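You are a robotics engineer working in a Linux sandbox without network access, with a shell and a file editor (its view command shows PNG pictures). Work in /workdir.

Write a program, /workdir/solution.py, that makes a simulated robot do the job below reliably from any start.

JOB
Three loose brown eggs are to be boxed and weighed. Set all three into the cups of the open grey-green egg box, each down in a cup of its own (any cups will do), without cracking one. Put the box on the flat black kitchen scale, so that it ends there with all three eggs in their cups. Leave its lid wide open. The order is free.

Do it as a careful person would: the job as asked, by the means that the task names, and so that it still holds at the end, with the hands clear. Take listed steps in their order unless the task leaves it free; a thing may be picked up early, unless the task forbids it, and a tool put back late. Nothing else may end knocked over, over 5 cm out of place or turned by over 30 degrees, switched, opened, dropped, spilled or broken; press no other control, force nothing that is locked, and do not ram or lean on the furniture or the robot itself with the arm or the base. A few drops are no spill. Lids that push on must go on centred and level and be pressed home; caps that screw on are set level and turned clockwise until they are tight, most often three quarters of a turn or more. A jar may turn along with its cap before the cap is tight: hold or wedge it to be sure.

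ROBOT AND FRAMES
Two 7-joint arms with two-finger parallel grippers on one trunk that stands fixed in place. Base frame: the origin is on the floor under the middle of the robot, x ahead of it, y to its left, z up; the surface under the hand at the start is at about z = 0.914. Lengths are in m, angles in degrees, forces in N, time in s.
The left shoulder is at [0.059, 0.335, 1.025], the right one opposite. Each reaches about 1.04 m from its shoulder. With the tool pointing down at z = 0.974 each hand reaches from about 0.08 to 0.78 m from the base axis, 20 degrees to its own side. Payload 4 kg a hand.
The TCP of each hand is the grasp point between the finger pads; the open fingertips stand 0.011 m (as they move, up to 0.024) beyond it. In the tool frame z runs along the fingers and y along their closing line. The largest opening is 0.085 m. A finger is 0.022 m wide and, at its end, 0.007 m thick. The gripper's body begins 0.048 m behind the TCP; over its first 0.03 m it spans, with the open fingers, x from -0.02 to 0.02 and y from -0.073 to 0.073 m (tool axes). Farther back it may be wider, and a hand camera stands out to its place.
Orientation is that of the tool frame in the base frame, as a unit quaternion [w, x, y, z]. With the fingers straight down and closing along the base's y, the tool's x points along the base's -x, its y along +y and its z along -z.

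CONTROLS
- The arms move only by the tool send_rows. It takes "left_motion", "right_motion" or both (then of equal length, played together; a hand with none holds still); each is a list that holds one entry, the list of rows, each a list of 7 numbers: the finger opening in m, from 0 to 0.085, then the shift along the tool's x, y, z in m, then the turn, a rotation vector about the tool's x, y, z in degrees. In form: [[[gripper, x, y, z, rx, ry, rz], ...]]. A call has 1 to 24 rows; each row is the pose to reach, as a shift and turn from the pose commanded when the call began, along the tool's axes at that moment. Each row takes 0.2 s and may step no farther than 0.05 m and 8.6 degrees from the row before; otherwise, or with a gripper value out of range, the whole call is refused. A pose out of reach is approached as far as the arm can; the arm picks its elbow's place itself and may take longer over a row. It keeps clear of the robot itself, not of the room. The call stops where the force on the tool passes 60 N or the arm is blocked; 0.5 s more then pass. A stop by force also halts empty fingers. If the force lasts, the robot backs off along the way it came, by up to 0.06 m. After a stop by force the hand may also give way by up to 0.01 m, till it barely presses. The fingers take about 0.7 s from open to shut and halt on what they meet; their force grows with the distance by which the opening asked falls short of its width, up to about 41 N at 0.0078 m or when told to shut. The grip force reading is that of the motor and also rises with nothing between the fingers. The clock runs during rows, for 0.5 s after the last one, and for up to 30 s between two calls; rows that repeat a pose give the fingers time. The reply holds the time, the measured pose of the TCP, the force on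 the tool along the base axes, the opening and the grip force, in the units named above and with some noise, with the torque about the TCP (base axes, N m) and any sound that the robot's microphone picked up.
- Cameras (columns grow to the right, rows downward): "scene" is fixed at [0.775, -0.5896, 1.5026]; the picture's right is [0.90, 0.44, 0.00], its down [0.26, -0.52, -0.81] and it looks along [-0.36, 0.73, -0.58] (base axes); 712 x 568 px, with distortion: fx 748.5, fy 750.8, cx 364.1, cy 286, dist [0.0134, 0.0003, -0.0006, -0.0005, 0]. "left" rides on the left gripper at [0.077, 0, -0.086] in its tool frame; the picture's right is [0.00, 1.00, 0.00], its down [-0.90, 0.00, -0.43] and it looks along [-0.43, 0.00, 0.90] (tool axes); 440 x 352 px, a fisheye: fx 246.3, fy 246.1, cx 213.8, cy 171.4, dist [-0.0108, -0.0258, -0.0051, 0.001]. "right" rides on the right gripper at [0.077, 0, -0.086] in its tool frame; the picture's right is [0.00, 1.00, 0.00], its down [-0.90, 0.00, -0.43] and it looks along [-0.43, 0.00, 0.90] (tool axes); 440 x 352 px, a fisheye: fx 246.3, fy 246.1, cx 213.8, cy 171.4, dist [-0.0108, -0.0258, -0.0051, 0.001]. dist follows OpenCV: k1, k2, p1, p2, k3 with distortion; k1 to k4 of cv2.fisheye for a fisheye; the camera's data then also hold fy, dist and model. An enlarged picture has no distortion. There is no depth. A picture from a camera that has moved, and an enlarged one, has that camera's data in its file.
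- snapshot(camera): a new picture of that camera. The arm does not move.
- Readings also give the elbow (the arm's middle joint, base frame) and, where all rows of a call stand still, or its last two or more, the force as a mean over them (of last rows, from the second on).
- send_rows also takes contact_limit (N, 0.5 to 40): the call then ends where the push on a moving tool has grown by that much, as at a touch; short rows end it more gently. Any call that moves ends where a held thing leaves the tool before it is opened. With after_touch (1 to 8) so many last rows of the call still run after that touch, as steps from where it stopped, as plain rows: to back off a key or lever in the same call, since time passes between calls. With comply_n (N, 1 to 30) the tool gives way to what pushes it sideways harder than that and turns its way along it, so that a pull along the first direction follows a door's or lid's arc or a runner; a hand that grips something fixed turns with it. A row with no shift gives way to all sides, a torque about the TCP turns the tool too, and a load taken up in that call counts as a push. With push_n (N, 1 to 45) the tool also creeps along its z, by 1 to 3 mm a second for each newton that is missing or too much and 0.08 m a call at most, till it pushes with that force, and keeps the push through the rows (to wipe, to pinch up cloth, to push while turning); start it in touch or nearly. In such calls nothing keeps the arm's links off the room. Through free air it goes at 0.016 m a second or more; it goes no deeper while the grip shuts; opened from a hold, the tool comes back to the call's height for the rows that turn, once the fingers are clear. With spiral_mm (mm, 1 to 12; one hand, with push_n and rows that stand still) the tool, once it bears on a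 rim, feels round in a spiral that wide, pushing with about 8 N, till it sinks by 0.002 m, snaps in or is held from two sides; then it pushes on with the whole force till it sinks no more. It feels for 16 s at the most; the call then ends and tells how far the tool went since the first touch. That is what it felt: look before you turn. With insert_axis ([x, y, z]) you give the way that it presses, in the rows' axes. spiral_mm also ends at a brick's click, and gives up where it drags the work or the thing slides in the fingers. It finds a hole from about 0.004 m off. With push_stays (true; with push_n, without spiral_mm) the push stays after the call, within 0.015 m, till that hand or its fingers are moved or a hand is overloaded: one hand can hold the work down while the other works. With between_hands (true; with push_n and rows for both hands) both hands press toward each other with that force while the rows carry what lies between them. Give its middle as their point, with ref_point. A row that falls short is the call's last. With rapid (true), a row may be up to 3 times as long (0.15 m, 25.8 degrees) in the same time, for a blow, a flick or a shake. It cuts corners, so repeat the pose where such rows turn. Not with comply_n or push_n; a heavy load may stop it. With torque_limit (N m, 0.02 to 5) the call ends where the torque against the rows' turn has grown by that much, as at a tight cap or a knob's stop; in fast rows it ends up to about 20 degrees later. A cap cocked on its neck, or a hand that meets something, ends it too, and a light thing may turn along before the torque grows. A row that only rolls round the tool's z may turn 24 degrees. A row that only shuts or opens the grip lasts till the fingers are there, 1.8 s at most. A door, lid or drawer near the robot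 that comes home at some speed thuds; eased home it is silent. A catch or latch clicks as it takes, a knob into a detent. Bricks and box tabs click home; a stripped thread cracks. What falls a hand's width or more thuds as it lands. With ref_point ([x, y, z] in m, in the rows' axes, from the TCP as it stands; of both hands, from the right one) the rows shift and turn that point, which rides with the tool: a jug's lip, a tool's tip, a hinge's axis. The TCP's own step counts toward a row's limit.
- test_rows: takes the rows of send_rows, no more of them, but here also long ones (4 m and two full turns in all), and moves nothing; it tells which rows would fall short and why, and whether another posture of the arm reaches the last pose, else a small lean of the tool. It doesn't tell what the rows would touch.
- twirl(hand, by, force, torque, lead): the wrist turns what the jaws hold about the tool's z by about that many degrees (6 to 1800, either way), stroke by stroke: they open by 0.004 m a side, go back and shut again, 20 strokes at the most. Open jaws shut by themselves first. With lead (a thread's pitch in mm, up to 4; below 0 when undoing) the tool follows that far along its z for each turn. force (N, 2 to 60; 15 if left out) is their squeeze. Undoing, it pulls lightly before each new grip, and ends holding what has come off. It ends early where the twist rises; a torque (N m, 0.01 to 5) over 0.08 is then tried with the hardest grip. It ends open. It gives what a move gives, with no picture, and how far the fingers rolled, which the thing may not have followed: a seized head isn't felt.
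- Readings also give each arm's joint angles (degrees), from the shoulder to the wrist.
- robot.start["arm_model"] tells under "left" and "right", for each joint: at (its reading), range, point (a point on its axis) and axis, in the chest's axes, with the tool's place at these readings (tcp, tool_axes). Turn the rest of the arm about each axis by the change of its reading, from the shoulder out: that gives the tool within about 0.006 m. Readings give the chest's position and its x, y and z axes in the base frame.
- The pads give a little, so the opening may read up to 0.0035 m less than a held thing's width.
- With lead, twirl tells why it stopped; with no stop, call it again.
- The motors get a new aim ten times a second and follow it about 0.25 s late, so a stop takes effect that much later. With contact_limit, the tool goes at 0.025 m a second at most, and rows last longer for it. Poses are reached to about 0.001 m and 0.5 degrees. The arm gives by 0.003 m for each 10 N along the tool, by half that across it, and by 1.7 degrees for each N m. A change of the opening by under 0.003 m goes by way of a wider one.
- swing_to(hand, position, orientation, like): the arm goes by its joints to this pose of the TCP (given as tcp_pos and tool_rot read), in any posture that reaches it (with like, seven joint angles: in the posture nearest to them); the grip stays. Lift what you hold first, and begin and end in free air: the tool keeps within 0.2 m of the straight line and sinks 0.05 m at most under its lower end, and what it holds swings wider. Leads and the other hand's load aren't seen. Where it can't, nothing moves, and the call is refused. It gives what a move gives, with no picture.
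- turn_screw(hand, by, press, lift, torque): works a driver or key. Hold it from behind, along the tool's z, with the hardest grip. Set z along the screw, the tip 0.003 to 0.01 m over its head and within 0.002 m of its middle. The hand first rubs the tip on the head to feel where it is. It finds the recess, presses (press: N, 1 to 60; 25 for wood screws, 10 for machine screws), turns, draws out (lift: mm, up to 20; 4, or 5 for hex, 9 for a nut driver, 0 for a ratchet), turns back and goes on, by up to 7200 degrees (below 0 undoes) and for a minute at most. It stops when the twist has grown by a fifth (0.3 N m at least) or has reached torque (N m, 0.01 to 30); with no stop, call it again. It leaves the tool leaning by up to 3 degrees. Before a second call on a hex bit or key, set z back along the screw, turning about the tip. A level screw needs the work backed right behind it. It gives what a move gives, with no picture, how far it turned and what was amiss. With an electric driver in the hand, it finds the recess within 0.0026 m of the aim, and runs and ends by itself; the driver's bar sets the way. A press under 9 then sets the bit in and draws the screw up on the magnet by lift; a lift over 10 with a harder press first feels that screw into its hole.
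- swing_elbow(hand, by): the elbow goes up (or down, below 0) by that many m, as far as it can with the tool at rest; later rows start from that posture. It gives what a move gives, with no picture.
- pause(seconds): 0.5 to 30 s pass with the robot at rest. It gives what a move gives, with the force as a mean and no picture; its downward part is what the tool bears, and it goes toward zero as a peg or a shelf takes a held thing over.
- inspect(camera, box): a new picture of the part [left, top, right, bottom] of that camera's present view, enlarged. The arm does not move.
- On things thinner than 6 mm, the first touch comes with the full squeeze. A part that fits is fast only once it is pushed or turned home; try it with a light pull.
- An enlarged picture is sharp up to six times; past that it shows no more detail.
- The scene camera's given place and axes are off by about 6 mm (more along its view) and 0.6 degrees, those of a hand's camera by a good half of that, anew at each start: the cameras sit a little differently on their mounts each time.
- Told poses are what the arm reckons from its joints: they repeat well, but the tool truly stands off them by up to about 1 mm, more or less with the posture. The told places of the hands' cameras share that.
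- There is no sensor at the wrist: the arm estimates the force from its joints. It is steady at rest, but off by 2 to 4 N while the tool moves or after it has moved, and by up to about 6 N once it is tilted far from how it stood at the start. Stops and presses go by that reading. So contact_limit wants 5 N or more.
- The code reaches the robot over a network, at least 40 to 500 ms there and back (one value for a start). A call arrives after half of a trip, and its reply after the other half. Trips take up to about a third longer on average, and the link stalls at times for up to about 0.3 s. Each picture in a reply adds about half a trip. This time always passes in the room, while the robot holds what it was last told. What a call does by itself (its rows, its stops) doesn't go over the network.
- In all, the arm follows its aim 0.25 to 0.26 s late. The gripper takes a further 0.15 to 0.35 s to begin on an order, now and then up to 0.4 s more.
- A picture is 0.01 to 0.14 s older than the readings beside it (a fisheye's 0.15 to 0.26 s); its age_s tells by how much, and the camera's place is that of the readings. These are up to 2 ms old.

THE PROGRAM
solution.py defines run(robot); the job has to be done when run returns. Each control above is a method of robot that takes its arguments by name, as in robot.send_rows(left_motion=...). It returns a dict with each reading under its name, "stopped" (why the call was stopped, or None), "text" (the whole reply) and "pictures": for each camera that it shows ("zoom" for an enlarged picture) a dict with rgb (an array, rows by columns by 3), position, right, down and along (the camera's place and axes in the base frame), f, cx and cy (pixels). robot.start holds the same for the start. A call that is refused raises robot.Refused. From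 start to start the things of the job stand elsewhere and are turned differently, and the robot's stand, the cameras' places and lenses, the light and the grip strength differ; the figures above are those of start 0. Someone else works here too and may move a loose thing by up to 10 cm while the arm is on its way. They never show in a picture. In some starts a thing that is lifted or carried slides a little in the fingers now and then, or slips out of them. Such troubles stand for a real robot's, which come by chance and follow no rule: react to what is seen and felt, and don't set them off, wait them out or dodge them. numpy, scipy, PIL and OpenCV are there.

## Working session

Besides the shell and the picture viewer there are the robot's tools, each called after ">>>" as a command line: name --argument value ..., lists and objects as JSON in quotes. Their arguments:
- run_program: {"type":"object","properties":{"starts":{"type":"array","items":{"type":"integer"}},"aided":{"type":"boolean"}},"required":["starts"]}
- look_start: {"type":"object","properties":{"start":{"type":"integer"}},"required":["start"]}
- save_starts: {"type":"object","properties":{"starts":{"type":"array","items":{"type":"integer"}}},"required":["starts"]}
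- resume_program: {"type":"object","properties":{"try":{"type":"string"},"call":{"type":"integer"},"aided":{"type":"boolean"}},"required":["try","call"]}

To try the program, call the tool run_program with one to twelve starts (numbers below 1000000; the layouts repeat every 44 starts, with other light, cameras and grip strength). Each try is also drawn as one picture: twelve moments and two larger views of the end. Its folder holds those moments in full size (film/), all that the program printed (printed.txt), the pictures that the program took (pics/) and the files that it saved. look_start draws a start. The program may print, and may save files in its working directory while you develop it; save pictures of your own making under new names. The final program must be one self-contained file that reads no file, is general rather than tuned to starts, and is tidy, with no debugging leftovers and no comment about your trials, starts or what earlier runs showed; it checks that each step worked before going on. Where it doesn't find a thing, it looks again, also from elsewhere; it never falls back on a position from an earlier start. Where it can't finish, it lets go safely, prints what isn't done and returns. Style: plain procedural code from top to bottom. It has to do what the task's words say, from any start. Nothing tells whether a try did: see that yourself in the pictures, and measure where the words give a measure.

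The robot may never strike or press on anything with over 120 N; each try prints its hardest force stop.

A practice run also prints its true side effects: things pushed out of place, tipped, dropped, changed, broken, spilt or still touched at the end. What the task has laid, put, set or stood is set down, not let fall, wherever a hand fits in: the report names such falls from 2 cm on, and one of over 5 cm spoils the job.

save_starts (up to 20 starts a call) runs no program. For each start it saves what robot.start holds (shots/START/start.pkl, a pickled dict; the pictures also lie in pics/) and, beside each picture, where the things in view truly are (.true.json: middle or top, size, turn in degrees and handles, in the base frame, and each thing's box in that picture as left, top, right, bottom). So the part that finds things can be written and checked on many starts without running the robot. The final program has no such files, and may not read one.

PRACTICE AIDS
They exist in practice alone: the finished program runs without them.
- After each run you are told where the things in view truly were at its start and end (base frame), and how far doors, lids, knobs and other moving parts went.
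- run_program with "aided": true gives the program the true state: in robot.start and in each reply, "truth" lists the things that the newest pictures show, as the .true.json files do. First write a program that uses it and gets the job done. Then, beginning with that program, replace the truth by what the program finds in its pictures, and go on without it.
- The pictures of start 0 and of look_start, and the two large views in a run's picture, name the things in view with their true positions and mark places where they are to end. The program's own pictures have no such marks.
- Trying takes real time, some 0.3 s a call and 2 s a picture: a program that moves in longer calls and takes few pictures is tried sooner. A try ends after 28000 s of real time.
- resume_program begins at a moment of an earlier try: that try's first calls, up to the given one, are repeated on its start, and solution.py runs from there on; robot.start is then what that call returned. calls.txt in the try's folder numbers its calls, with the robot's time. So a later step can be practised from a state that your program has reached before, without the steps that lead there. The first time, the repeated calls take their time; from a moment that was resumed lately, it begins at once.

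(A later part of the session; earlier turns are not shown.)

```bash
cd /workdir/dev; cat src/e_arm.py src/f_plan.py
```

```text
# ---------------------------------------------------------------- the arms

def arm_model(start, hand):
    model = start['arm_model'][hand]
    chest, axes = np.array(start['chest position']), np.array(start['chest axes'])
    return dict(at=np.array(model['at']), range=np.array(model['range']),
                point=np.array(model['point']) @ axes + chest, axis=unit(np.array(model['axis']) @ axes),
                tcp=np.array(model['tcp']) @ axes + chest, axes=(np.array(model['tool_axes']) @ axes).T)


def forward(arm, joints):
    """The TCP, the tool's axes and the Jacobian for each row of joint angles."""
    turns = turn((joints - arm['at'])[..., None] * arm['axis'])
    axes, shift = np.broadcast_to(np.eye(3), (len(joints), 3, 3)), 0
    points, shafts = [], []
    for j in range(7):
        points.append(axes @ arm['point'][j] + shift)
        shafts.append(axes @ arm['axis'][j])
        axes = axes @ turns[:, j]
        shift = points[-1] - axes @ arm['point'][j]
    tcp, shafts = axes @ arm['tcp'] + shift, np.stack(shafts, 1)
    jacobian = np.concatenate([np.cross(shafts, tcp[:, None] - np.stack(points, 1)), 0.3 * shafts], -1)
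    return tcp, axes @ arm['axes'], jacobian.swapaxes(1, 2)


def follow(arm, joints, start, goal):
    """Foresee moves from start to goal: the joints at the end, and how near any came to its stop."""
    steps = 1 + int(max(norm((goal - start)[:, :3]).max() / 0.06, norm((goal - start)[:, 3:]).max() / 14))
    slack = np.full(len(joints), 90.0)
    for pose in np.linspace(start, goal, steps + 1)[1:]:
        wanted = tool_axes(pose)
        for _ in range(2):
            tcp, axes, jacobian = forward(arm, joints)
            error = np.hstack([pose[:, :3] - tcp, 0.15 * np.cross(axes, wanted, axis=1).sum(2)])
            pull = np.linalg.solve(jacobian @ jacobian.swapaxes(1, 2) + 1e-4 * np.eye(6), error[..., None])
            joints = joints + np.degrees((jacobian * pull).sum(1))
        room = np.minimum(joints - arm['range'][:, 0], arm['range'][:, 1] - joints).min(1)
        slack = np.minimum(slack, np.where(norm(error) < 0.03, room, -1))
    tcp = forward(arm, joints)[0]
    return joints, np.where(norm(goal[:, :3] - tcp) < 0.002, slack, -1)


def outreach(arm, pose):
    """How much farther the wrist could be from the shoulder, and the way in which it lies."""
    shoulder, elbow, wrist = arm['point'][[1, 3, 5]]
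    way = pose[..., :3] - norm(arm['tcp'] - wrist) * tool_axes(pose)[..., 2] - shoulder
    return norm(elbow - shoulder) + norm(wrist - elbow) - norm(way), unit(way)


def stretch_cost(arm, pose):
    """Grows as the wrist nears the end of the arm's reach."""
    spare = outreach(arm, pose)[0]
    return np.where(spare > 0.008, (np.maximum(0.045 - spare, 0) / 0.03) ** 2, np.inf)


# ---------------------------------------------------------------- room to move

def finger_tip(gap):
    return np.interp(gap, (0, 0.042, 0.06, WIDE), (0.024, 0.0225, 0.019, 0.011))


def finger_points(gap):
    """Points on both fingers in the tool's frame, for each opening."""
    finger = np.vstack([grid(np.linspace(-0.011, 0.011, 4), (0, 0.007), (0, -0.007, -0.016, -0.026, -0.037)),
                        grid((-0.007, 0.007), (0.013,), (-0.006, -0.015, -0.025, -0.035)),
                        grid((-0.014, 0, 0.014), (0.004, 0.018, 0.031), (-0.048,))])
    gap = np.asarray(gap, float)[..., None, None]
    finger = finger + gap / 2 * Y + finger_tip(gap) * Z
    return np.concatenate([finger, finger * (1, -1, 1)], -2)


def hand_balls(gap):
    """The hand as balls (x, y, z, radius) in the tool's frame, for each opening."""
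    body = np.vstack([grid((0,), (-0.053, -0.025, 0, 0.025, 0.053), (-0.066,), (0.026,)),
                      grid((0,), (0,), (-0.1, -0.14, -0.18, -0.23, -0.29), (0.05,)),
                      grid((-0.038,), (0,), (-0.094, -0.11), (0.025,)),
                      grid((0.06, 0.083), (0,), (-0.098,), (0.026,)),
                      grid((0.06,), (-0.033, 0, 0.033), (-0.152,), (0.026,))])
    fingers = finger_points(gap)
    fingers = np.concatenate([fingers, 0 * fingers[..., :1]], -1)
    return np.concatenate([fingers, np.broadcast_to(body, fingers.shape[:-2] + body.shape)], -2)


def egg_balls(egg):
    return np.array([(*(egg['at'] + along * egg['axis']), EGG_RADIUS) for along in (-0.0015, 0.0115)])


def box_balls(box):
    row = np.linspace(-0.061, 0.061, 5)
    points = np.vstack([grid(row, (-0.036, 0, 0.036), (0.017,)),
                        lid_points(grid(row, (0.02, 0.055, 0.09), (-0.017,)))])
    return np.column_stack([placed(box, points), np.full(len(points), 0.019)])


def from_block(points, centre, half):
    excess = np.abs(points - centre) - half
    return norm(np.maximum(excess, 0)) + np.minimum(excess.max(-1), 0)


def from_rod(points, a, b, radius):
    part = np.clip((points - a) @ (b - a) / ((b - a) @ (b - a)), 0, 1)
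    return norm(points - a - part[..., None] * (b - a)) - radius


def from_box(points, box):
    local = (points - box['at']) @ box['axes']
    local[..., 0] = np.abs(local[..., 0])
    posts = from_rod(local, np.array([0.025, 0, 0.02]), np.array([0.025, 0, 0.0445]), 0.0065)
    lid = from_block((local - HINGE) @ about(X, LID_RISE), (0, 0.053, -0.017), TRAY)
    # Fingers work in and just over the tray; there it counts as that much lower.
    sunk = box.get('sunk', 0.0)
    return np.minimum(np.minimum(posts, lid), from_block(local, (TRAY[2] - sunk) * Z, TRAY))


def map_value(chart, points):
    cells = np.clip(np.rint((points[..., :2] - MAP_CORNER) / MAP_CELL).astype(int), 0, np.array(MAP_SHAPE) - 1)
    return chart[cells[..., 0], cells[..., 1]]


def from_things(points, world):
    """The distance of each point from the scale, the box and the eggs."""
    distances = [from_rod(points, *egg_balls(egg)[:, :3], EGG_RADIUS) for egg in world['eggs']]
    if world['scale']:
        distances.append(from_block((points - world['scale']['at']) @ world['scale']['axes'], SCALE[2] * Z, SCALE))
    if world['box']:
        distances.append(from_box(points, world['box']))
    return np.min([np.ones(points.shape[:-1]), *distances], axis=0)


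def clearances(pose, balls, world):
    """How far the balls stay from the counter, from known things and from whatever else lies about."""
    points = pose[..., None, :3] + balls[..., :3] @ tool_axes(pose).swapaxes(-1, -2)
    height = points[..., 2] - COUNTER
    clutter = np.hypot(map_value(world['free'], points), np.maximum(height - 0.03, 0))
    return [(distance - balls[..., 3]).min(-1) for distance in (height, from_things(points, world), clutter)]


def crowding_cost(pose, above, gap, world):
    """Grows as the hand passes nearer to things on its way down from above to pose."""
    balls = hand_balls(gap)
    counter, things, clutter = np.min([clearances(pose + part * (above - pose), balls, world)
                                       for part in (0, 0.25, 0.6)], axis=0)
    cost = sum(weight * np.maximum(1 - room / wanted, 0) ** 2
               for room, wanted, weight in ((counter, 0.005, 3), (things, 0.009, 4), (clutter, 0.008, 1)))
    return np.where((counter > 0.0015) & (things > 0.001), cost, np.inf)


# ---------------------------------------------------------------- planning
# A set of options is a dict of arrays with one row to an option. Each has a pose, the pose
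# above it from which it is approached, the opening of the fingers and a cost.

def subset(options, index):
    return {key: value[index] for key, value in options.items()}


def joined(sets):
    return {key: np.concatenate([options[key] for options in sets]) for key in sets[0]}


def sorted_by_cost(options):
    order = np.argsort(options['cost'], kind='stable')
    return subset(options, order[np.isfinite(options['cost'][order])])


def within_reach(arm, options):
    stretch = np.maximum(stretch_cost(arm, options['pose']), stretch_cost(arm, options['above']))
    return sorted_by_cost(dict(options, cost=options['cost'] + stretch))


def unhindered(options, world):
    crowding = crowding_cost(options['pose'], options['above'], options['gap'], world)
    return sorted_by_cost(dict(options, cost=options['cost'] + crowding))


def routed(arm, options):
    """The options that the arm can get to from their start and joints, spinning either way round."""
    count = len(options['cost'])
    spin = (options['pose'][:, 5] - options['start'][:, 5]) % 360
    options = dict(joined([options, options]), spin=np.concatenate([spin, spin - 360]))
    options = subset(options, np.abs(options['spin']) < 300)
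    if not count:
        return options
    for key in ('pose', 'above'):
        options[key][:, 5] = options['start'][:, 5] + options['spin']
    joints, slack = follow(arm, options['joints'], options['start'], options['above'])
    slack = np.minimum(slack, follow(arm, joints, options['above'], options['pose'])[1])
    effort = np.abs(joints - options['joints']).sum(1) / 500 + (np.maximum(25 - slack, 0) / 15) ** 2
    return sorted_by_cost(dict(options, joints=joints, cost=np.where(slack > 7, options['cost'] + effort, np.inf)))


def best_options(arm, options, world, wanted):
    """The cheapest options that the arm can carry out; the dear checks are made batch by batch."""
    options = within_reach(arm, options)
    found = routed(arm, subset(options, slice(0)))
    for first in range(0, min(len(options['cost']), 3000), 300):
        if len(found['cost']) >= wanted and found['cost'][wanted - 1] < options['cost'][first] + 0.5:
            break
        batch = routed(arm, unhindered(subset(options, slice(first, first + 300)), world))
        found = sorted_by_cost(joined([found, batch]))
    return subset(found, slice(wanted))


def setting_out(options, start, joints, cost):
    count = len(options['cost'])
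    return dict(options, start=np.tile(start, (count, 1)), joints=np.tile(joints, (count, 1)),
                cost=options['cost'] + cost)


def from_here(job, hand, options):
    """The options as the arm would set out now: it likes to stay where it is, and shuns a pose that has failed."""
    pose = hand_pose(job, hand)
    cost = sum(3 * near(options['pose'], failed) for failed in job['failed']) - 1.2 * near(options['above'], pose)
    return setting_out(options, pose, hand_joints(job, hand), cost)


def egg_grips(egg, to_cup):
    """Ways to take an egg: best across its widest ring and, for a cup, leaning toward its point."""
    ways = np.vstack([(0, 0), grid((10, 20, 28, 36, 44), np.arange(0, 360, 15))])
    pointing = about(Z, heading(egg['axis']) + ways[:, 1]) @ about(Y, -ways[:, 0]) @ -Z
    closing = unit(np.cross(pointing, egg['axis']) + 1e-6 * np.cross(pointing, X))
    axes = np.stack([np.cross(closing, pointing), closing, pointing], -1)
    axes = (axes[:, None] @ about(Z, np.arange(0, 360, 15))).reshape(-1, 3, 3)
    axes = axes[np.abs(axes[:, 2, 1]) < 0.4]
    skew = 90 - angle_between(np.abs(axes[..., 1] @ egg['axis'])[:, None], 1.0)
    width = egg_extent(egg['axis'], axes[..., 1]) + egg_extent(egg['axis'], -axes[..., 1])
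    middle = egg['at'] + (egg_skin(egg['axis'], axes[..., 1]) + egg_skin(egg['axis'], -axes[..., 1])) / 2
    cost = (np.minimum((skew / 12) ** 2, 4 + np.abs(skew - 90) / 20) + (axes[:, 2, 1] / 0.25) ** 2
            + (angle_between(axes[..., 2], -Z) / 55) ** 2)
    if to_cup:
        off_point = angle_between(axes[..., 2], egg['axis'])
        off_end = np.minimum(off_point, 192 - off_point)
        cost += (np.maximum(off_end - 40, 0) / 25) ** 2
    middle += 0.006 * axes[:, 2:, 0] * axes[..., 0]  # a leaning pad touches nearer to its low edge
    sets = []
    for depth, play, extra in ((0.0095, 0.018, 0), (0.0095, 0.009, 1), (0.0065, 0.018, 0.4), (0.0065, 0.009, 1.4)):
        pose = pose_of(middle - (finger_tip(width) - depth)[:, None] * axes[..., 2], axes)
        sets.append(dict(pose=pose, above=shifted(pose, 0.06 * Z), gap=width + play, width=width, cost=cost + extra))
    return joined(sets)


def box_grips(box, taken):
    """Ways to take the box by the wall between two empty cups, near its centre of weight."""
    sets = []
    for a, b, extra in ((1, 4, 0.0), (3, 4, 0.4), (4, 5, 0.4), (0, 1, 3.0), (1, 2, 3.0)):
        if a in taken or b in taken:
            continue
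        wall, closing = (CUPS[a] + CUPS[b]) / 2, unit(CUPS[b] - CUPS[a])
        lean, spin = grid(np.arange(-32, 33, 8), (0, 180)).T
        axes = box['axes'] @ about(closing, lean) @ np.column_stack([np.cross(Z, closing), closing, -Z]) @ about(Z, spin)
        middle = placed(box, wall - 0.008 * Z)
        pose = pose_of(middle - (finger_tip(0.028) - 0.010) * axes[..., 2], axes)
        sets.append(dict(pose=pose, above=shifted(pose, -0.07 * axes[..., 2]), gap=np.full(len(pose), 0.028),
                         cost=extra + (lean / 24) ** 2))
    return joined(sets) if sets else None


def in_hand(thing, pose):
    """A thing's place in the tool's frame."""
    axes = tool_axes(pose)
    return {key: axes.T @ (thing[key] - pose[:3] if key == 'at' else thing[key])
            for key in ('at', 'axis', 'axes') if key in thing}


def out_of_hand(held, pose):
    axes = tool_axes(pose)
    return {key: axes @ held[key] + (pose[:3] if key == 'at' else 0) for key in ('at', 'axis', 'axes') if key in held}


def cup_places(held, box, cups):
    """Ways to lower a held egg into one of the cups of a level box until the fingers reach the rim."""
    sets = []
    for end, steepest in ((1, 36), (-1, 24)):
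        low = end * held['axis']
        if low[2] < -0.1:
            continue
        tilt = np.degrees(np.arctan2(low[0], low[2]))
        askew, spin = grid(np.arange(-steepest, steepest + 1, 12), np.arange(0, 360, 15)).T
        usable = np.abs(tilt + askew) < 48
        axes = (about(Z, heading(box['axes'][:, 0]) + spin) @ DOWN @ about(Y, -tilt - askew))[usable]
        askew = angle_between(axes @ low, -Z)
        drop = -(finger_points(2 * EGG_RADIUS) @ axes[:, 2].T).min(0)
        aim = axes @ (held['at'] + 0.008 * low)
        shift = np.column_stack([-aim[:, :2], drop + 0.0005])
        fall = RIM + shift[:, 2] + axes[:, 2] @ held['at'] - CUP_FLOOR - (EGG_POINTED if end > 0 else EGG_BLUNT)
        cost = ((askew / steepest * 1.5) ** 2 + np.interp(fall, (0.012, 0.018, 0.024, 0.04), (0, 1, 6, 20))
                - 0.4 * axes[:, 2, 0])
        for cup, extra in cups.items():
            pose = pose_of(placed(box, CUPS[cup]) + shift, axes)
            sets.append(dict(pose=pose, above=shifted(pose, 0.06 * Z), gap=np.full(len(pose), 2 * EGG_RADIUS + 0.008),
                             cup=np.full(len(pose), cup), cost=cost + extra))
    return joined(sets)


def cup_costs(taken):
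    """The cups to choose from: a front one first, which levels the box; best the corners, which leave it a grip."""
    weight = 1.0 if len(taken) < EGG_COUNT - 1 else 0.4
    return {cup: weight * sum([CUPS[cup, 0] == 0] + [norm(CUPS[cup] - CUPS[other]) < 0.06 for other in taken])
            for cup in range(len(CUPS)) if cup not in taken and min({cup} | taken) < 3}


def box_places(held, stances):
    """Ways to set a held box down in one of the stances (foot, yaw, cost), level or a little tipped."""
    sets = []
    for tip in (0, 10):
        boxes = standing_box(stances[:, :3], stances[:, 3], tip)
        axes = boxes['axes'] @ held['axes'].T
        pose = pose_of(boxes['at'] - axes @ held['at'], axes)
        sets.append(dict(pose=pose, above=shifted(pose, 0.04 * Z), gap=np.full(len(pose), 0.028),
                         cost=stances[:, 4] + (10 - tip) / 50))
    return joined(sets)


def box_stances(feet, costs, shoulder, world):
    """Where there is room for the box and its lid; best with the lid turned away from the arm."""
    index, yaw = grid(np.arange(len(feet)), np.arange(0, 360, 15)).T
    feet, costs = feet[index.astype(int)], costs[index.astype(int)]
    boxes = standing_box(feet, yaw, BOX_TIP)
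    balls = box_balls(dict(at=0, axes=np.eye(3)))
    points = boxes['at'][:, None] + balls[:, :3] @ boxes['axes'].swapaxes(1, 2)
    on_scale = feet[:, 2] > COUNTER + SCALE[2]
    room = (from_things(points, dict(world, scale=None) if on_scale.all() else world) - balls[:, 3]).min(1)
    clutter = (map_value(world['free'], points) - balls[:, 3]).min(1)
    away = wrapped(yaw + 90 - heading(feet - shoulder))
    costs = costs + (away / 80) ** 2 + 3 * np.maximum(1 - room / 0.04, 0) ** 2 + 0.7 * (clutter < 0.01)
    return np.column_stack([feet, yaw, costs])[(room > 0.008) & (on_scale | (clutter > 0.005))]


def spare_spots(shoulder, step):
    """Spots on the counter that both arms reach, with a cost that favours the arm at this shoulder."""
    spots = grid(np.arange(0.42, 0.67, step), np.arange(-0.2, 0.21, step) + shoulder[1] / 10, (COUNTER,))
    return spots, (np.maximum(norm((spots - shoulder)[:, :2]) - 0.55, 0) / 0.07) ** 2


def counter_places(egg, pose, gap, shoulder, world):
    """Ways to set a held egg down in the open, best with its point away from the given shoulder."""
    spots, costs = spare_spots(shoulder, 0.03)
    spots[:, 2] += egg_extent(egg['axis'], -Z)
    room = np.minimum(from_things(spots, world), map_value(world['free'], spots) + 0.01)
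    costs = np.where(room > 0.045, costs + (np.maximum(0.11 - room, 0) / 0.035) ** 2, np.inf)
    index, spin = grid(np.argsort(costs)[:8], np.arange(0, 360, 20)).T
    spots, costs = spots[index.astype(int)], costs[index.astype(int)]
    away = wrapped(heading(egg['axis']) + spin - heading(spots - shoulder)) * norm(egg['axis'][:2])
    places = pose_of(spots + about(Z, spin) @ (pose[:3] - egg['at']), about(Z, spin) @ tool_axes(pose))
    return dict(pose=places, above=shifted(places, 0.03 * Z), gap=np.full(len(places), gap),
                cost=costs + (away / 50) ** 2)


def level_box(box):
    foot, yaw, _ = box_stance(box)
    return dict(standing_box(foot, yaw, 0), sunk=0.004)


def egg_places(job, egg, grip, to_cup, world):
    if to_cup:
        return cup_places(in_hand(egg, grip['pose']), world['box'], cup_costs(taken_cups(world)))
    return counter_places(egg, grip['pose'], grip['width'] + 0.014, job['shoulder'], world)


def stances_for(job, to_scale, world):
    if to_scale:
        return box_stances(placed(world['scale'], PAN)[None], np.zeros(1), job['shoulder'], world)
    stances = box_stances(*spare_spots(job['shoulder'], 0.04), job['shoulder'], world)
    return stances[np.argsort(stances[:, 4])[:60]]


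def best_move(job, hand, grips, grip_world, places_for, place_world):
    """The cheapest grip that leads on to a place, with that place and the cost of both; or None."""
    arm = job['arms'][hand]
    grips = best_options(arm, from_here(job, hand, grips), grip_world, 24)
    places = []
    for index in range(len(grips['cost'])):
        grip = subset(grips, index)
        options = setting_out(places_for(grip), grip['above'], grip['joints'], grip['cost'])
        places.append(dict(options, grip=np.full(len(options['cost']), index)))
    best = best_options(arm, joined(places), place_world, 1) if places else None
    if not places or not len(best['cost']):
        return None
    return dict(hand=hand, grip=subset(grips, best['grip'][0]), place=subset(best, 0), cost=best['cost'][0])


def plan_egg(job, hand, egg, to_cup):
    world = dict(job['world'], eggs=[other for other in job['world']['eggs'] if other is not egg])
    there = dict(world, box=level_box(world['box'])) if to_cup else world
    plan = best_move(job, hand, egg_grips(egg, to_cup), world,
                     lambda grip: egg_places(job, egg, grip, to_cup, there), there)
    return plan and dict(plan, egg=egg, final=to_cup)


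def plan_box(job, hand, to_scale):
    box, taken = job['world']['box'], taken_cups(job['world'])
    there = without_box(job['world'])
    grips, stances = box_grips(box, taken), stances_for(job, to_scale, there)
    plan = grips and best_move(job, hand, grips, dict(job['world'], box=dict(box, sunk=0.034)),
                               lambda grip: box_places(in_hand(box, grip['pose']), stances), there)
    return plan and dict(plan, final=to_scale)


def cheapest(plans):
    """The cheapest of some plans; one that only brings its thing nearer counts as dearer."""
    return min(filter(None, plans), key=lambda plan: plan['cost'] + (0 if plan['final'] else 6), default=None)


def shut_in(job, egg, box):
    """Whether the box, once it stands there, would leave no good grip on this egg."""
    world = dict(job['world'], eggs=[], box=box)
    grips = subset(within_reach(job['arms'][job['server']], egg_grips(egg, False)), slice(600))
    with_box, without = (unhindered(grips, dict(world, box=it))['cost'].min(initial=20) for it in (box, None))
    return with_box > without + 1.5


def next_plan(job):
    """The next move toward the goal, or None if there is no way."""
    world = job['world']
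    job['server'] = server = min(HANDS, key=lambda hand: norm(job['arms'][hand]['point'][1] - world['scale']['at']))
    job['shoulder'] = job['arms'][server]['point'][1]
    eggs = sorted(loose_eggs(world), key=lambda egg: norm(egg['at'] - job['shoulder']) + abs(egg['axis'][2]))
    if not on_pan(world):
        plan = plan_box(job, server, True)
        if not plan or plan['cost'] > 7:
            plan = cheapest([plan] + [plan_box(job, hand, False) for hand in HANDS])
        if not plan:
            return cheapest(plan_egg(job, hand, egg, False) for egg in eggs for hand in HANDS
                            if min(from_box(egg['at'], world['box']), norm(egg['at'] - world['scale']['at']) - 0.1) < 0.08)
        if plan['final']:
            box = out_of_hand(in_hand(world['box'], plan['grip']['pose']), plan['place']['pose'])
            for egg in eggs:
                if from_box(egg['at'], box) < 0.09 and shut_in(job, egg, box):
                    return plan_egg(job, server, egg, False) or plan
        return plan
    plans = []
    for egg in eggs:
        plans.append(plan_egg(job, server, egg, True))
        if plans[-1] and plans[-1]['cost'] < 7.5:
            return plans[-1]
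    return cheapest(plans + [plan_egg(job, hand, egg, False) for egg in eggs for hand in HANDS])
```

```bash
cd /workdir/dev; cat src/g_move.py src/h_act.py; cat log.py faults.py hook.py ed.py
```

```text
# ---------------------------------------------------------------- moving

def hand_pose(job, hand):
    w, x, y, z = job['now'][hand + '_tool_rot']
    return pose_of(np.array(job['now'][hand + '_tcp_pos']), Rotation.from_quat([x, y, z, w]).as_matrix(),
                   job['spin'][hand])


def hand_joints(job, hand):
    return np.array(job['now'][hand + '_joint angles'])


def squeezing(job, hand):
    return job['now'][hand + '_grasp_force'] > 2.5 and job['now'][hand + '_finger_gap'] > 0.008


def spaced(start, goal, pace):
    """Poses from start to goal, a row apart."""
    axes = tool_axes(np.linspace(start, goal, 9))
    rows = max(norm((goal - start)[:3]) / pace, 8 * turn_between(axes[:-1], axes[1:]).max() / 7.5)
    return list(np.linspace(start, goal, int(rows) + 2)[1:])


def drive(job, hand, poses, gap, **limits):
    """Send the tool through the poses; False if it was stopped or fell short."""
    for first in range(0, len(poses), 22):
        start, part = hand_pose(job, hand), np.array(poses[first:first + 22])
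        axes = tool_axes(start)
        rows = np.column_stack([np.full(len(part), gap), (part[:, :3] - start[:3]) @ axes,
                                Rotation.from_matrix(axes.T @ tool_axes(part)).as_rotvec(degrees=True)])
        job['now'] = job['robot'].send_rows(**{hand + '_motion': [rows.tolist()]}, **limits)
        job['spin'][hand], job['gap'][hand] = (start[5] + part[-1, 5]) / 2, gap
        end = hand_pose(job, hand)
        job['spin'][hand] = end[5]
        if job['now']['stopped'] or norm((end - part[-1])[:3]) > 0.006 or norm((end - part[-1])[3:]) > 3:
            return False
    return True


def go(job, hand, goal, gap):
    """Go slowly and straight to a pose."""
    return drive(job, hand, spaced(hand_pose(job, hand), goal, 0.012), gap)


def set_fingers(job, hand, gap):
    return drive(job, hand, [hand_pose(job, hand)], gap)


def travel(job, hand, goal, gap, world, load=None):
    """Go to a pose over whatever lies on the way, and come to rest there."""
    start = hand_pose(job, hand)
    pace, balls = (0.04, hand_balls(gap)) if load is None else (0.028, np.vstack([hand_balls(gap), load]))
    line = np.array([start] + spaced(start, goal, pace))
    lifts = np.arange(0, 0.2, 0.01)
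    room = np.min(clearances(shifted(line[:, None], lifts[:, None] * Z), balls, world), axis=0)
    needed = lifts[np.minimum(room, 0.018).argmax(1)]
    rows_apart = np.abs(np.subtract.outer(np.arange(len(line)), np.arange(len(line))))
    line[:, 2] += (needed - 0.012 * np.maximum(rows_apart - 1, 0)).max(1)
    spare, way = outreach(job['arms'][hand], line)
    line[:, :2] -= (np.maximum(0.008 - spare, 0) / norm(way[:, :2]) ** 2)[:, None] * way[:, :2]
    return drive(job, hand, spaced(start, line[0], pace) + list(line[1:]) + spaced(line[-1], goal, pace) + [goal], gap)


def go_to_lookout(job, hand, lookout):
    """Raise the open hand to a pose for looking, with its last joint unwound."""
    start, arm = hand_pose(job, hand), job['arms'][hand]
    if norm(start[:3] - lookout[:3]) < 0.005 and job['gap'][hand] == WIDE:
        return
    goals = np.array([lookout, lookout], float)
    goals[:, 5] = start[5] + (lookout[5] - start[5]) % 360 - np.array([0, 360])
    joints, slack = follow(arm, np.tile(hand_joints(job, hand), (2, 1)), np.tile(start, (2, 1)), goals)
    best = np.argmin(np.abs(joints[:, 6]) + 400 * (slack < 3))
    if slack[best] >= 3 and travel(job, hand, goals[best], WIDE, job['world']):
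        return
    start = hand_pose(job, hand)
    go(job, hand, shifted(start, max(COUNTER + 0.25 - start[2], 0) * Z), job['gap'][hand])
    x, y, z, w = Rotation.from_matrix(tool_axes(goals[0])).as_quat().tolist()
    try:
        job['now'] = job['robot'].swing_to(hand=hand, position=list(lookout[:3]), orientation=[w, x, y, z])
    except job['robot'].Refused:
        pass  # the pictures are then taken from where the hand is
    set_fingers(job, hand, WIDE)


def go_to_lookouts(job, lookouts):
    """The lower hand goes first, out from under the other."""
    for hand in sorted(HANDS, key=lambda hand: hand_pose(job, hand)[2]):
        go_to_lookout(job, hand, lookouts[hand])


# ---------------------------------------------------------------- the steps of the job

def lower(job, hand, poses, gap, short):
    """Go down through the poses, feeling for a touch; True if that ends at most so far short."""
    for _ in range(2):
        start = hand_pose(job, hand)
        keys = [start] + [pose for pose in poses[:-1] if pose[2] < start[2]] + poses[-1:]
        rows = [pose for a, b in zip(keys, keys[1:]) for pose in spaced(a, b, 0.004)]
        drive(job, hand, rows, gap, contact_limit=6)
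        if norm((hand_pose(job, hand) - poses[-1])[:3]) < short:
            return True
        if job['now'][hand + '_wrist_force'][2] > 5:
            break
    return False


def rise(job, hand, height, gap):
    goal = shifted(hand_pose(job, hand), height * Z)
    drive(job, hand, spaced(hand_pose(job, hand), goal, 0.015) + [goal], gap)


def grip_egg(job, hand, width):
    """Close in small steps until the pads press lightly, far short of what cracks a shell."""
    for gap in np.arange(width - 0.001, 2 * EGG_RADIUS - 0.009, -0.0031):
        set_fingers(job, hand, gap)
        if job['now'][hand + '_grasp_force'] > 4.5:
            return True
    return False


def look_at_egg(job, hand, egg):
    """The egg as the hand sees it from close by, or None if it is no longer about there."""
    view = take_picture(job, hand)
    guesses = [egg] + resting_eggs(egg['at'] - (egg_extent(egg['axis'], -Z) - EGG_RADIUS) * Z)
    seen = refit_egg(guesses, [view])
    return seen if seen['match'] > 0.6 and seen['seen'] > 0.5 and norm(seen['at'] - egg['at']) < 0.015 else None


def look_at_box(job, view):
    """Note where the box stands as the hand sees it from close by; False if it is no longer about there."""
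    box = refit_box(job['world']['box'], [view], (0.004, 0.004, 0, 0, 0, 2.5))
    found = box['match'] > 0.48 and looks_like_box([view], box)
    if found:
        job['world']['box'] = box
    return found


def take_egg(job, plan):
    """Look at the egg from just above it, grip it and lift it. Gives the plan as it turns out, or None."""
    hand, world, egg = plan['hand'], job['world'], plan['egg']
    for _ in range(3):
        seen = travel(job, hand, plan['grip']['above'], WIDE, world) and look_at_egg(job, hand, egg)
        if not seen:
            return None
        egg.update(seen)
        plan = plan_egg(job, hand, egg, plan['final'])
        if not plan:
            return None
        if near(plan['grip']['above'], hand_pose(job, hand)):
            break
    grip = plan['grip']
    if not (travel(job, hand, grip['above'], grip['gap'], world)
            and go(job, hand, shifted(grip['pose'], 0.035 * Z), grip['gap'])
            and lower(job, hand, [grip['pose']], grip['gap'], 0.003) and grip_egg(job, hand, grip['width'])):
        job['failed'].append(grip['pose'])
        return None
    held = in_hand(egg, hand_pose(job, hand))
    held['at'][1] = 0
    world['eggs'] = [other for other in world['eggs'] if other is not egg]
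    job['holding'][hand] = dict(held, width=grip['width'], pose=grip['pose'])
    rise(job, hand, 0.025, job['gap'][hand])
    return plan if squeezing(job, hand) else None


def look_at_held_egg(job, hand, view):
    """Note where the egg now sits between the fingers; False if it is gone."""
    pose, held = hand_pose(job, hand), job['holding'][hand]
    seen = refit_egg([out_of_hand(held, pose)], [view], (0.004, 0.004, 0.004, 12, 12, 12))
    if seen['match'] > 0.55:
        held.update(in_hand(seen, pose))
    return squeezing(job, hand)


def best_place(job, hand, options, world):
    best = best_options(job['arms'][hand], from_here(job, hand, options), world, 1)
    return subset(best, 0) if len(best['cost']) else None


def egg_place(job, hand, to_cup):
    """The best place for the egg as it is held now, or None."""
    world, held = job['world'], job['holding'][hand]
    if to_cup:
        world = dict(world, box=level_box(world['box']))
    return best_place(job, hand, egg_places(job, out_of_hand(held, held['pose']), held, to_cup, world), world)


def carry_egg(job, hand, place, to_cup):
    """Carry the egg over its place and look again. Gives the place as it turns out, or None."""
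    world = job['world']
    for _ in range(3):
        if not (place and travel(job, hand, place['above'], job['gap'][hand], world, egg_balls(job['holding'][hand]))):
            return None
        view = take_picture(job, hand)
        if not look_at_held_egg(job, hand, view) or (to_cup and not look_at_box(job, view)):
            return None
        place = egg_place(job, hand, to_cup)
        if place and near(place['above'], hand_pose(job, hand)):
            break
    return place


def set_egg_down(job, hand, place, to_cup):
    """Lower the egg and let go. The first one in the box rocks it level on the way down."""
    world, gap, held = job['world'], job['gap'][hand], job['holding'][hand]
    entry = place['pose']
    if to_cup:
        cup = CUPS[place['cup']]
        entry = shifted(entry, placed(world['box'], cup) - placed(level_box(world['box']), cup))
    top = shifted(entry, max(place['above'][2] - entry[2], 0.04 if to_cup else 0) * Z)
    if not (travel(job, hand, top, gap, world, egg_balls(held))
            and go(job, hand, shifted(entry, (0.025 if to_cup else 0.012) * Z), gap)
            and lower(job, hand, [shifted(entry, 0.003 * Z), place['pose']], gap, 0.006 if to_cup else 0.012)):
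        job['failed'].append(place['pose'])
        return False
    set_fingers(job, hand, place['gap'] + held['width'] - 2 * EGG_RADIUS if to_cup else place['gap'])
    world['eggs'].append(out_of_hand(job['holding'].pop(hand), hand_pose(job, hand)))
    if to_cup:
        world['box'] = standing_box(*box_stance(world['box'])[:2], 0)
    rise(job, hand, 0.06, job['gap'][hand])
    return True


def move_egg(job, plan):
    plan = take_egg(job, plan)
    place = plan and carry_egg(job, plan['hand'], plan['place'], plan['final'])
    return bool(place) and set_egg_down(job, plan['hand'], place, plan['final'])


def take_box(job, plan):
    """Look at the box from just above it, pinch the wall between two cups and lift it. Gives the plan, or None."""
    hand, world = plan['hand'], job['world']
    for _ in range(3):
        if not (travel(job, hand, plan['grip']['above'], WIDE, world) and look_at_box(job, take_picture(job, hand))):
            return None
        plan = plan_box(job, hand, plan['final'])
        if not plan:
            return None
        if near(plan['grip']['above'], hand_pose(job, hand)):
            break
    grip = plan['grip']
    if not (travel(job, hand, grip['above'], grip['gap'], world)
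            and go(job, hand, (grip['above'] + grip['pose']) / 2, grip['gap'])
            and lower(job, hand, [grip['pose']], grip['gap'], 0.004)
            and set_fingers(job, hand, 0) and squeezing(job, hand)):
        job['failed'].append(grip['pose'])
        return None
    job['holding'][hand] = in_hand(world['box'], hand_pose(job, hand))
    rise(job, hand, 0.04, 0)
    return plan if squeezing(job, hand) else None


def box_place(job, hand, to_scale):
    """The best place for the box as it is held now, or None."""
    world = without_box(job['world'])
    return best_place(job, hand, box_places(job['holding'][hand], stances_for(job, to_scale, world)), world)


def carry_box(job, hand, place, to_scale):
    """Carry the box over its place and look again. Gives the place as it turns out, or None."""
    for _ in range(3):
        held = job['holding'][hand]
        if not (place and travel(job, hand, place['above'], 0, without_box(job['world']), box_balls(held))
                and squeezing(job, hand)):
            return None
        views, pose = [take_picture(job, hand)], hand_pose(job, hand)
        box = refit_box(out_of_hand(held, pose), views, (0.006, 0.006, 0.006, 6, 6, 6))
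        if box['match'] > 0.55:
            job['holding'][hand] = in_hand(box, pose)
        place = box_place(job, hand, to_scale)
        if place and near(place['above'], pose):
            break
    return place


def set_box_down(job, hand, place, to_scale):
    """Lower the box until it bears, let go and draw the fingers out of its cups."""
    if not (travel(job, hand, place['above'], 0, without_box(job['world']), box_balls(job['holding'][hand]))
            and go(job, hand, shifted(place['pose'], 0.022 * Z), 0)
            and lower(job, hand, [shifted(place['pose'], -0.002 * Z)], 0, 0.022)):
        job['failed'].append(place['pose'])
        return False
    set_fingers(job, hand, place['gap'])
    pose = hand_pose(job, hand)
    foot, yaw, _ = box_stance(out_of_hand(job['holding'].pop(hand), pose))
    foot[2] = COUNTER + PAN[2] * to_scale
    job['world']['box'] = standing_box(foot, yaw, BOX_TIP)
    go(job, hand, shifted(pose, 0.07 * unit(Z - tool_axes(pose)[:, 2])), place['gap'])
    return True


def move_box(job, plan):
    plan = take_box(job, plan)
    place = plan and carry_box(job, plan['hand'], plan['place'], plan['final'])
    return bool(place) and set_box_down(job, plan['hand'], place, plan['final'])


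def let_go_here(job, hand):
    """Lower whatever the hand holds until it bears, open the fingers a little and back away."""
    if job['holding'].pop(hand, None) and squeezing(job, hand):
        lower(job, hand, [shifted(hand_pose(job, hand), -0.2 * Z)], job['gap'][hand], 0)
    gap = min(job['now'][hand + '_finger_gap'] + 0.01, WIDE)
    set_fingers(job, hand, gap)
    rise(job, hand, 0.06, gap)


def free_hand(job, hand):
    """After a step that went wrong: put what the hand still holds on a free part of the counter."""
    for _ in range(2):
        if hand in job['holding'] and squeezing(job, hand):
            rise(job, hand, 0.03, job['gap'][hand])
            if 'axis' in job['holding'][hand]:
                place = carry_egg(job, hand, egg_place(job, hand, False), False)
                done = place and set_egg_down(job, hand, place, False)
            else:
                place = carry_box(job, hand, box_place(job, hand, False), False)
                done = place and set_box_down(job, hand, place, False)
            if done:
                return
    let_go_here(job, hand)


def left_to_do(world):
    """What of the job is not done, in words."""
    missing = [f'the {name} was not found' for name in ('scale', 'box') if not world[name]]
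    if missing:
        return missing
    if not on_pan(world):
        missing.append('the box is not on the scale')
    if len(taken_cups(world)) < EGG_COUNT:
        missing.append(f'only {len(taken_cups(world))} of {EGG_COUNT} eggs are seen in their cups')
    return missing


def work(job):
    """Look and move things until the job is seen to be done or no way is left."""
    stuck = 0
    survey(job)
    for _ in range(20):
        if not left_to_do(job['world']) or stuck == 2:
            return
        plan = job['world']['scale'] and job['world']['box'] and next_plan(job)
        stuck = 0 if plan else stuck + 1
        if plan:
            idle = HANDS[plan['hand'] == 'left']
            go_to_lookout(job, idle, ASIDE[idle])
            if not (move_egg(job, plan) if 'egg' in plan else move_box(job, plan)):
                free_hand(job, plan['hand'])
        survey(job)


def run(robot):
    job = dict(robot=robot, now=robot.start, arms={hand: arm_model(robot.start, hand) for hand in HANDS},
               spin=dict.fromkeys(HANDS, 0.0), gap=dict.fromkeys(HANDS, WIDE), tint={}, holding={}, failed=[],
               world=dict(scale=None, box=None, eggs=[], free=np.zeros(MAP_SHAPE)))
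    job['mount'] = {hand: mount_error(robot.start['pictures'][hand], hand_pose(job, hand)) for hand in HANDS}
    try:
        work(job)
    except robot.Refused as refusal:
        print(f'The robot refused a call: {refusal}')
        for hand in list(job['holding']):
            let_go_here(job, hand)
    missing = left_to_do(job['world'])
    print(f"Not done: {'; '.join(missing)}." if missing else 'The box is on the scale with all three eggs in their cups.')


# ======== development logging
import pickle as _pickle, time as _time, traceback as _tb, functools as _ft
np.set_printoptions(suppress=True, linewidth=220, precision=3)
_S = dict(truth={}, clock=0, n=0, depth=0, last=[])


def _note_truth(r):
    if 'clock' in r: _S['clock'] = r['clock']
    T = r.get('truth')
    if T:
        _S['last'] = T
        for t in T:
            if t['name'] != 'egg': _S['truth'][t['name']] = t


class _Tap:
    def __init__(self, robot):
        self.robot, self.start, self.Refused = robot, robot.start, robot.Refused
        self.file = open('log.pkl', 'wb') if type(robot).__name__ != 'Replay' else None
        if self.file: _S['out'] = open('log.txt', 'w')
        self.dump('start', {}, robot.start)

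    def dump(self, name, kw, r):
        _note_truth(r)
        if self.file:
            r = dict(r, pictures={k: {a: b for a, b in v.items() if a != 'rgb'} for k, v in r.get('pictures', {}).items()})
            _pickle.dump((name, kw, r), self.file); self.file.flush()

    def __getattr__(self, name):
        def call(**kw):
            r = getattr(self.robot, name)(**kw)
            _S['n'] += 1
            self.dump(name, kw, r)
            if r.get('stopped'): _p('   STOP', str(r['stopped'])[:70])
            return r
        return call


def _p(*a):
    print(f"[{_S['n']} {_S['clock']:.0f}s]", *a, flush=True, file=_S.get('out'))


def _mm(v): return np.round(1000 * np.asarray(v), 1).tolist()


def _egg(e):
    if not e: return 'None'
    s = f"{e['at'].round(3).tolist()} ax{e['axis'].round(1).tolist()} m{e.get('match', 0):.2f}"
    T = [t for t in _S['last'] if t['name'] == 'egg']
    if T:
        t = min(T, key=lambda t: norm(t['centre'] - e['at']))
        a = about(Z, t['yaw']) @ about(X, t['tilt']) @ Z; a = min((a, a * (-1, -1, 1), -a, a * (1, 1, -1)), key=lambda a: angle_between(a, e['axis']))
        s += f" err{np.round(1000 * (e['at'] + 0.0055 * e['axis'] - t['centre'])).astype(int).tolist()} {angle_between(a, e['axis']):.0f}d"
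    return s


def _box(b):
    if not b: return 'None'
    foot, yaw, tip = box_stance(b)
    s = f"{foot.round(3).tolist()} y{yaw:.0f} t{tip:.0f} m{b.get('match', 0):.2f}"
    t = _S['truth'].get('egg box')
    if t and t in _S['last']:
        s += f" err{np.round(1000 * (placed(b, 0.017 * Z) - t['centre'])).astype(int).tolist()} y{wrapped(yaw - t['yaw']):.0f} t{tip - t['tilt']:.0f}"
    return s


def _scale(b):
    if not b: return 'None'
    s = f"{b['at'].round(3).tolist()} y{heading(b['axes'][:, 0]):.0f} m{b.get('match', 0):.2f}"
    t = _S['truth'].get('kitchen scale pan')
    if t: s += f" err{np.round(1000 * (placed(b, PAN) - t['top'])).astype(int).tolist()}"
    return s


def _plan(p):
    if not p: return 'None'
    return f"{'egg' if 'egg' in p else 'box'} {p['hand']} final={p['final']} cost {p['cost']:.1f} grip {p['grip']['pose'].round(2).tolist()} place {p['place']['pose'].round(2).tolist()} cup {p['place'].get('cup')}"


def _wrap(name, show):
    f = globals()[name]

    @_ft.wraps(f)
    def g(*a, **k):
        t = _time.process_time()
        r = f(*a, **k)
        s = show(r, *a)
        if s is not None: _p(name, f'({_time.process_time() - t:.0f}s)', s)
        return r
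    globals()[name] = g


def _hand(job, hand):
    n = job['now']
    return f"gap {1000 * n[hand + '_finger_gap']:.1f} F {n[hand + '_grasp_force']} w {n[hand + '_wrist_force']}"


def _world(job):
    w = job['world']
    return f"\n     scale {_scale(w['scale'])}\n     box {_box(w['box'])}" + ''.join(f"\n     egg {_egg(e)} cup {cup_of(e, w['box']) if w['box'] else None}" for e in w['eggs'])


_wrap('survey', lambda r, job: f"{r} {_world(job)}")
_wrap('next_plan', lambda r, job: _plan(r))
_wrap('look_at_egg', lambda r, job, hand, egg: _egg(r))
_wrap('look_at_held_egg', lambda r, job, hand, view: f"{r} {_egg(out_of_hand(job['holding'][hand], hand_pose(job, hand)))} in hand {_mm(job['holding'][hand]['at'])} {_hand(job, hand)}")
_wrap('look_at_box', lambda r, job, view: f"{r} m{refit_box(job['world']['box'], [view], (0.004, 0.004, 0, 0, 0, 2.5))['match']:.2f} s{box_score([view], dict(at=job['world']['box']['at'][None], axes=job['world']['box']['axes'][None]))[0]:.2f}")
_wrap('grip_egg', lambda r, job, hand, width: f"{r} {_hand(job, hand)}")
_wrap('lower', lambda r, job, hand, poses, gap, short: f"{r} off {_mm((hand_pose(job, hand) - poses[-1])[:3])} {_hand(job, hand)}")
_wrap('take_box', lambda r, job, plan: f"{_plan(r)}\n     {_box(job['world']['box'])} {_hand(job, plan['hand'])}")
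_wrap('take_egg', lambda r, job, plan: f"{_plan(r)}")
_wrap('carry_box', lambda r, job, hand, *a: f"{r and r['pose'].round(3).tolist()} {_box(out_of_hand(job['holding'][hand], hand_pose(job, hand)))}")
_wrap('carry_egg', lambda r, job, hand, *a: f"{r and (r['pose'].round(3).tolist(), r.get('cup'))} box {_box(job['world']['box'])}")
_wrap('set_box_down', lambda r, *a: f"{r}")
_wrap('set_egg_down', lambda r, *a: f"{r}")
_wrap('free_hand', lambda r, *a: '!!')
_wrap('drive', lambda r, job, hand, poses, *a: None if r else f"short {(hand_pose(job, hand) - poses[-1]).round(3).tolist()}")
_run = run


def run(robot):
    try:
        _run(_Tap(robot))
    except Exception:
        print(_tb.format_exc()[-900:])


# ======== development faults
import os as _os, re as _re
_F = dict(done=False, eggs=0)
_m = _re.search(r'start(\d+)', _os.getcwd())
_K = int(_m.group(1)) % 8 if _m else None
_travel, _sed, _sbd, _np_, _rise, _run2 = travel, set_egg_down, set_box_down, next_plan, rise, run


def _drop(job, hand):
    _F['done'] = True; gap = job['gap'][hand]
    set_fingers(job, hand, job['now'][hand + '_finger_gap'] + 0.015); set_fingers(job, hand, gap); _p('FAULT', _K)


def rise(job, hand, height, gap):
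    _rise(job, hand, height, gap)
    if _K == 0 and not _F['done'] and 'axis' in job['holding'].get(hand, {}): _drop(job, hand)


def travel(job, hand, goal, gap, world, load=None):
    held = job['holding'].get(hand)
    if held and not _F['done'] and ((_K == 1 and 'axis' in held) or (_K == 2 and 'axes' in held)):
        s = hand_pose(job, hand); _travel(job, hand, s + (0.25 if _K == 1 else 0.55) * (goal - s), gap, world, load); _drop(job, hand); return False
    return _travel(job, hand, goal, gap, world, load)


def set_egg_down(job, hand, place, to_cup):
    _F['eggs'] += to_cup
    if to_cup and not _F['done'] and _K in (3, 5) and _F['eggs'] == 2:
        box = job['world']['box']; cup = CUPS[place['cup']]
        d = box['axes'] @ (np.array([-0.024 * np.sign(cup[0] + 1e-6), 0, 0.008]) if _K == 3 else np.array([0, 0.11, 0.075]) - cup)
        if _K == 5: travel(job, hand, shifted(place['above'], d), job['gap'][hand], job['world'], egg_balls(job['holding'][hand]))
        go(job, hand, shifted(place['pose'], d), job['gap'][hand]); _drop(job, hand); return False
    return _sed(job, hand, place, to_cup)


def set_box_down(job, hand, place, to_scale):
    if to_scale and not _F['done'] and _K in (4, 6):
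        _F['done'] = True; d = (-0.02, -0.04, 0) if _K == 4 else (0, -0.085, 0); _p('FAULT', _K)
        place = dict(place, pose=shifted(place['pose'], d), above=shifted(place['above'], d))
    return _sbd(job, hand, place, to_scale)


def next_plan(job):
    if _K == 7 and not _F['done'] and len(taken_cups(job['world'])) == 2:
        _F['done'] = True; _p('FAULT', _K)
        return plan_box(job, 'left', False) or _np_(job)
    return _np_(job)


def run(robot):
    global _K
    if _K is None: _K = int(abs(robot.start['left_joint angles'][0]) * 10) % 8
    print('fault', _K, _os.getcwd()[-30:])
    _run2(robot)
"""helper: replay a try with hooks"""
import sys,glob,pickle,cv2,io,contextlib
from build import source
import replay
def load(run,start):
    d=glob.glob(f'/workdir/runs/{int(run):03d}_start{start}')[0]; f=open(glob.glob(d+'/**/log.pkl',recursive=True)[0],'rb'); L=[]
    while True:
        try: L.append(pickle.load(f))
        except EOFError: break
    files=sorted(glob.glob(d+'/pics/*.png'))
    for name,kw,r in L:
        for k in sorted(r['pictures']):
            f=files.pop(0); assert f.endswith(k+'.png'),(f,k)
            r['pictures'][k]['file']=f
    return L
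def rgb(p):
    if 'rgb' not in p: p['rgb']=cv2.imread(p['file'])[...,::-1].copy()
    return p
exec(source())
np.set_printoptions(suppress=True,precision=3,linewidth=200)
def hp(s,h):
    w,x,y,z=s[h+'_tool_rot']; return pose_of(np.array(s[h+'_tcp_pos']),Rotation.from_quat([x,y,z,w]).as_matrix())
def tworld(T):
    w=dict(eggs=[],box=None,scale=None)
    for t in T:
        if t['name']=='egg':
            a=about(Z,t['yaw'])@about(X,t['tilt'])@Z; w['eggs'].append(dict(at=np.array(t['centre'])-0.0055*a,axis=a,centre=np.array(t['centre'])))
        elif t['name']=='egg box':
            R=about(Z,t['yaw'])@about(X,-t['tilt']); w['box']=dict(at=np.array(t['centre'])-0.017*R[:,2],axes=R)
        elif t['name']=='kitchen scale pan': R=about(Z,t['yaw']+90); w['scale']=dict(at=np.array(t['top'])-R@PAN,axes=R)
    return w
def views_of(L,want=lambda i,name,hand,now:True):
    """yield (index, view with features, readings, truth world) for recorded pictures"""
    s=L[0][2]; mount={h:mount_error(rgb(s['pictures'][h]),hp(s,h)) for h in HANDS}; tint={}; now=s
    for i,(name,kw,r) in enumerate(L):
        if 'left_tcp_pos' in r: now=r
        if name=='inspect' and kw['camera'] not in tint: tint[kw['camera']]=counter_tint(rgb(r['pictures']['zoom'])['rgb'])
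    now=s
    for i,(name,kw,r) in enumerate(L):
        if 'left_tcp_pos' in r: now=r
        if name in('snapshot','inspect') and want(i,name,kw['camera'],now):
            h=kw['camera']; pose=hp(now,h); v=dict(corrected(rgb(r['pictures'][h if name=='snapshot' else 'zoom']),pose,mount[h]),hand=h)
            yield i,with_features(v,tint[h],blind_part(v,pose,now[h+'_finger_gap'])),now,tworld(r.get('truth',[]))
def featim(v):
    im=np.dstack([v['dark']*255+v['bare']*70,v['green']*255+v['bare']*70,v['egg']*255+v['bare']*70]); im[np.isnan(im)]=30
    return np.uint8(np.clip(im,0,255))
def draw(v,pts,col=(0,255,255),im=None):
    im=v['rgb'][...,::-1].copy() if im is None else im
    for p in project(v,pts):
        if np.isfinite(p).all() and abs(p).max()<5000: cv2.circle(im,tuple(np.int32(np.round(p))),1,col,-1)
    return im
from mont import mont
def rep(f,*pairs):
    p='/workdir/dev/src/'+f if not f.startswith('/') else f; s=open(p).read()
    for a,b in zip(pairs[::2],pairs[1::2]):
        assert s.count(a)==1,(f,s.count(a),a[:60])
        s=s.replace(a,b)
    open(p,'w').write(s)
def redef(f,name,new):
    """replace a whole top-level function"""
    import re
    p='/workdir/dev/src/'+f; s=open(p).read()
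    m=re.search(r'^def '+name+r'\(.*?(?=^def |^# ------|\Z)',s,re.S|re.M); assert m,name
    tail=m.group(0)[len(m.group(0).rstrip('\n')):]
    s=s[:m.start()]+(new.strip('\n')+tail if new else '')+s[m.end():]
    open(p,'w').write(s)
```

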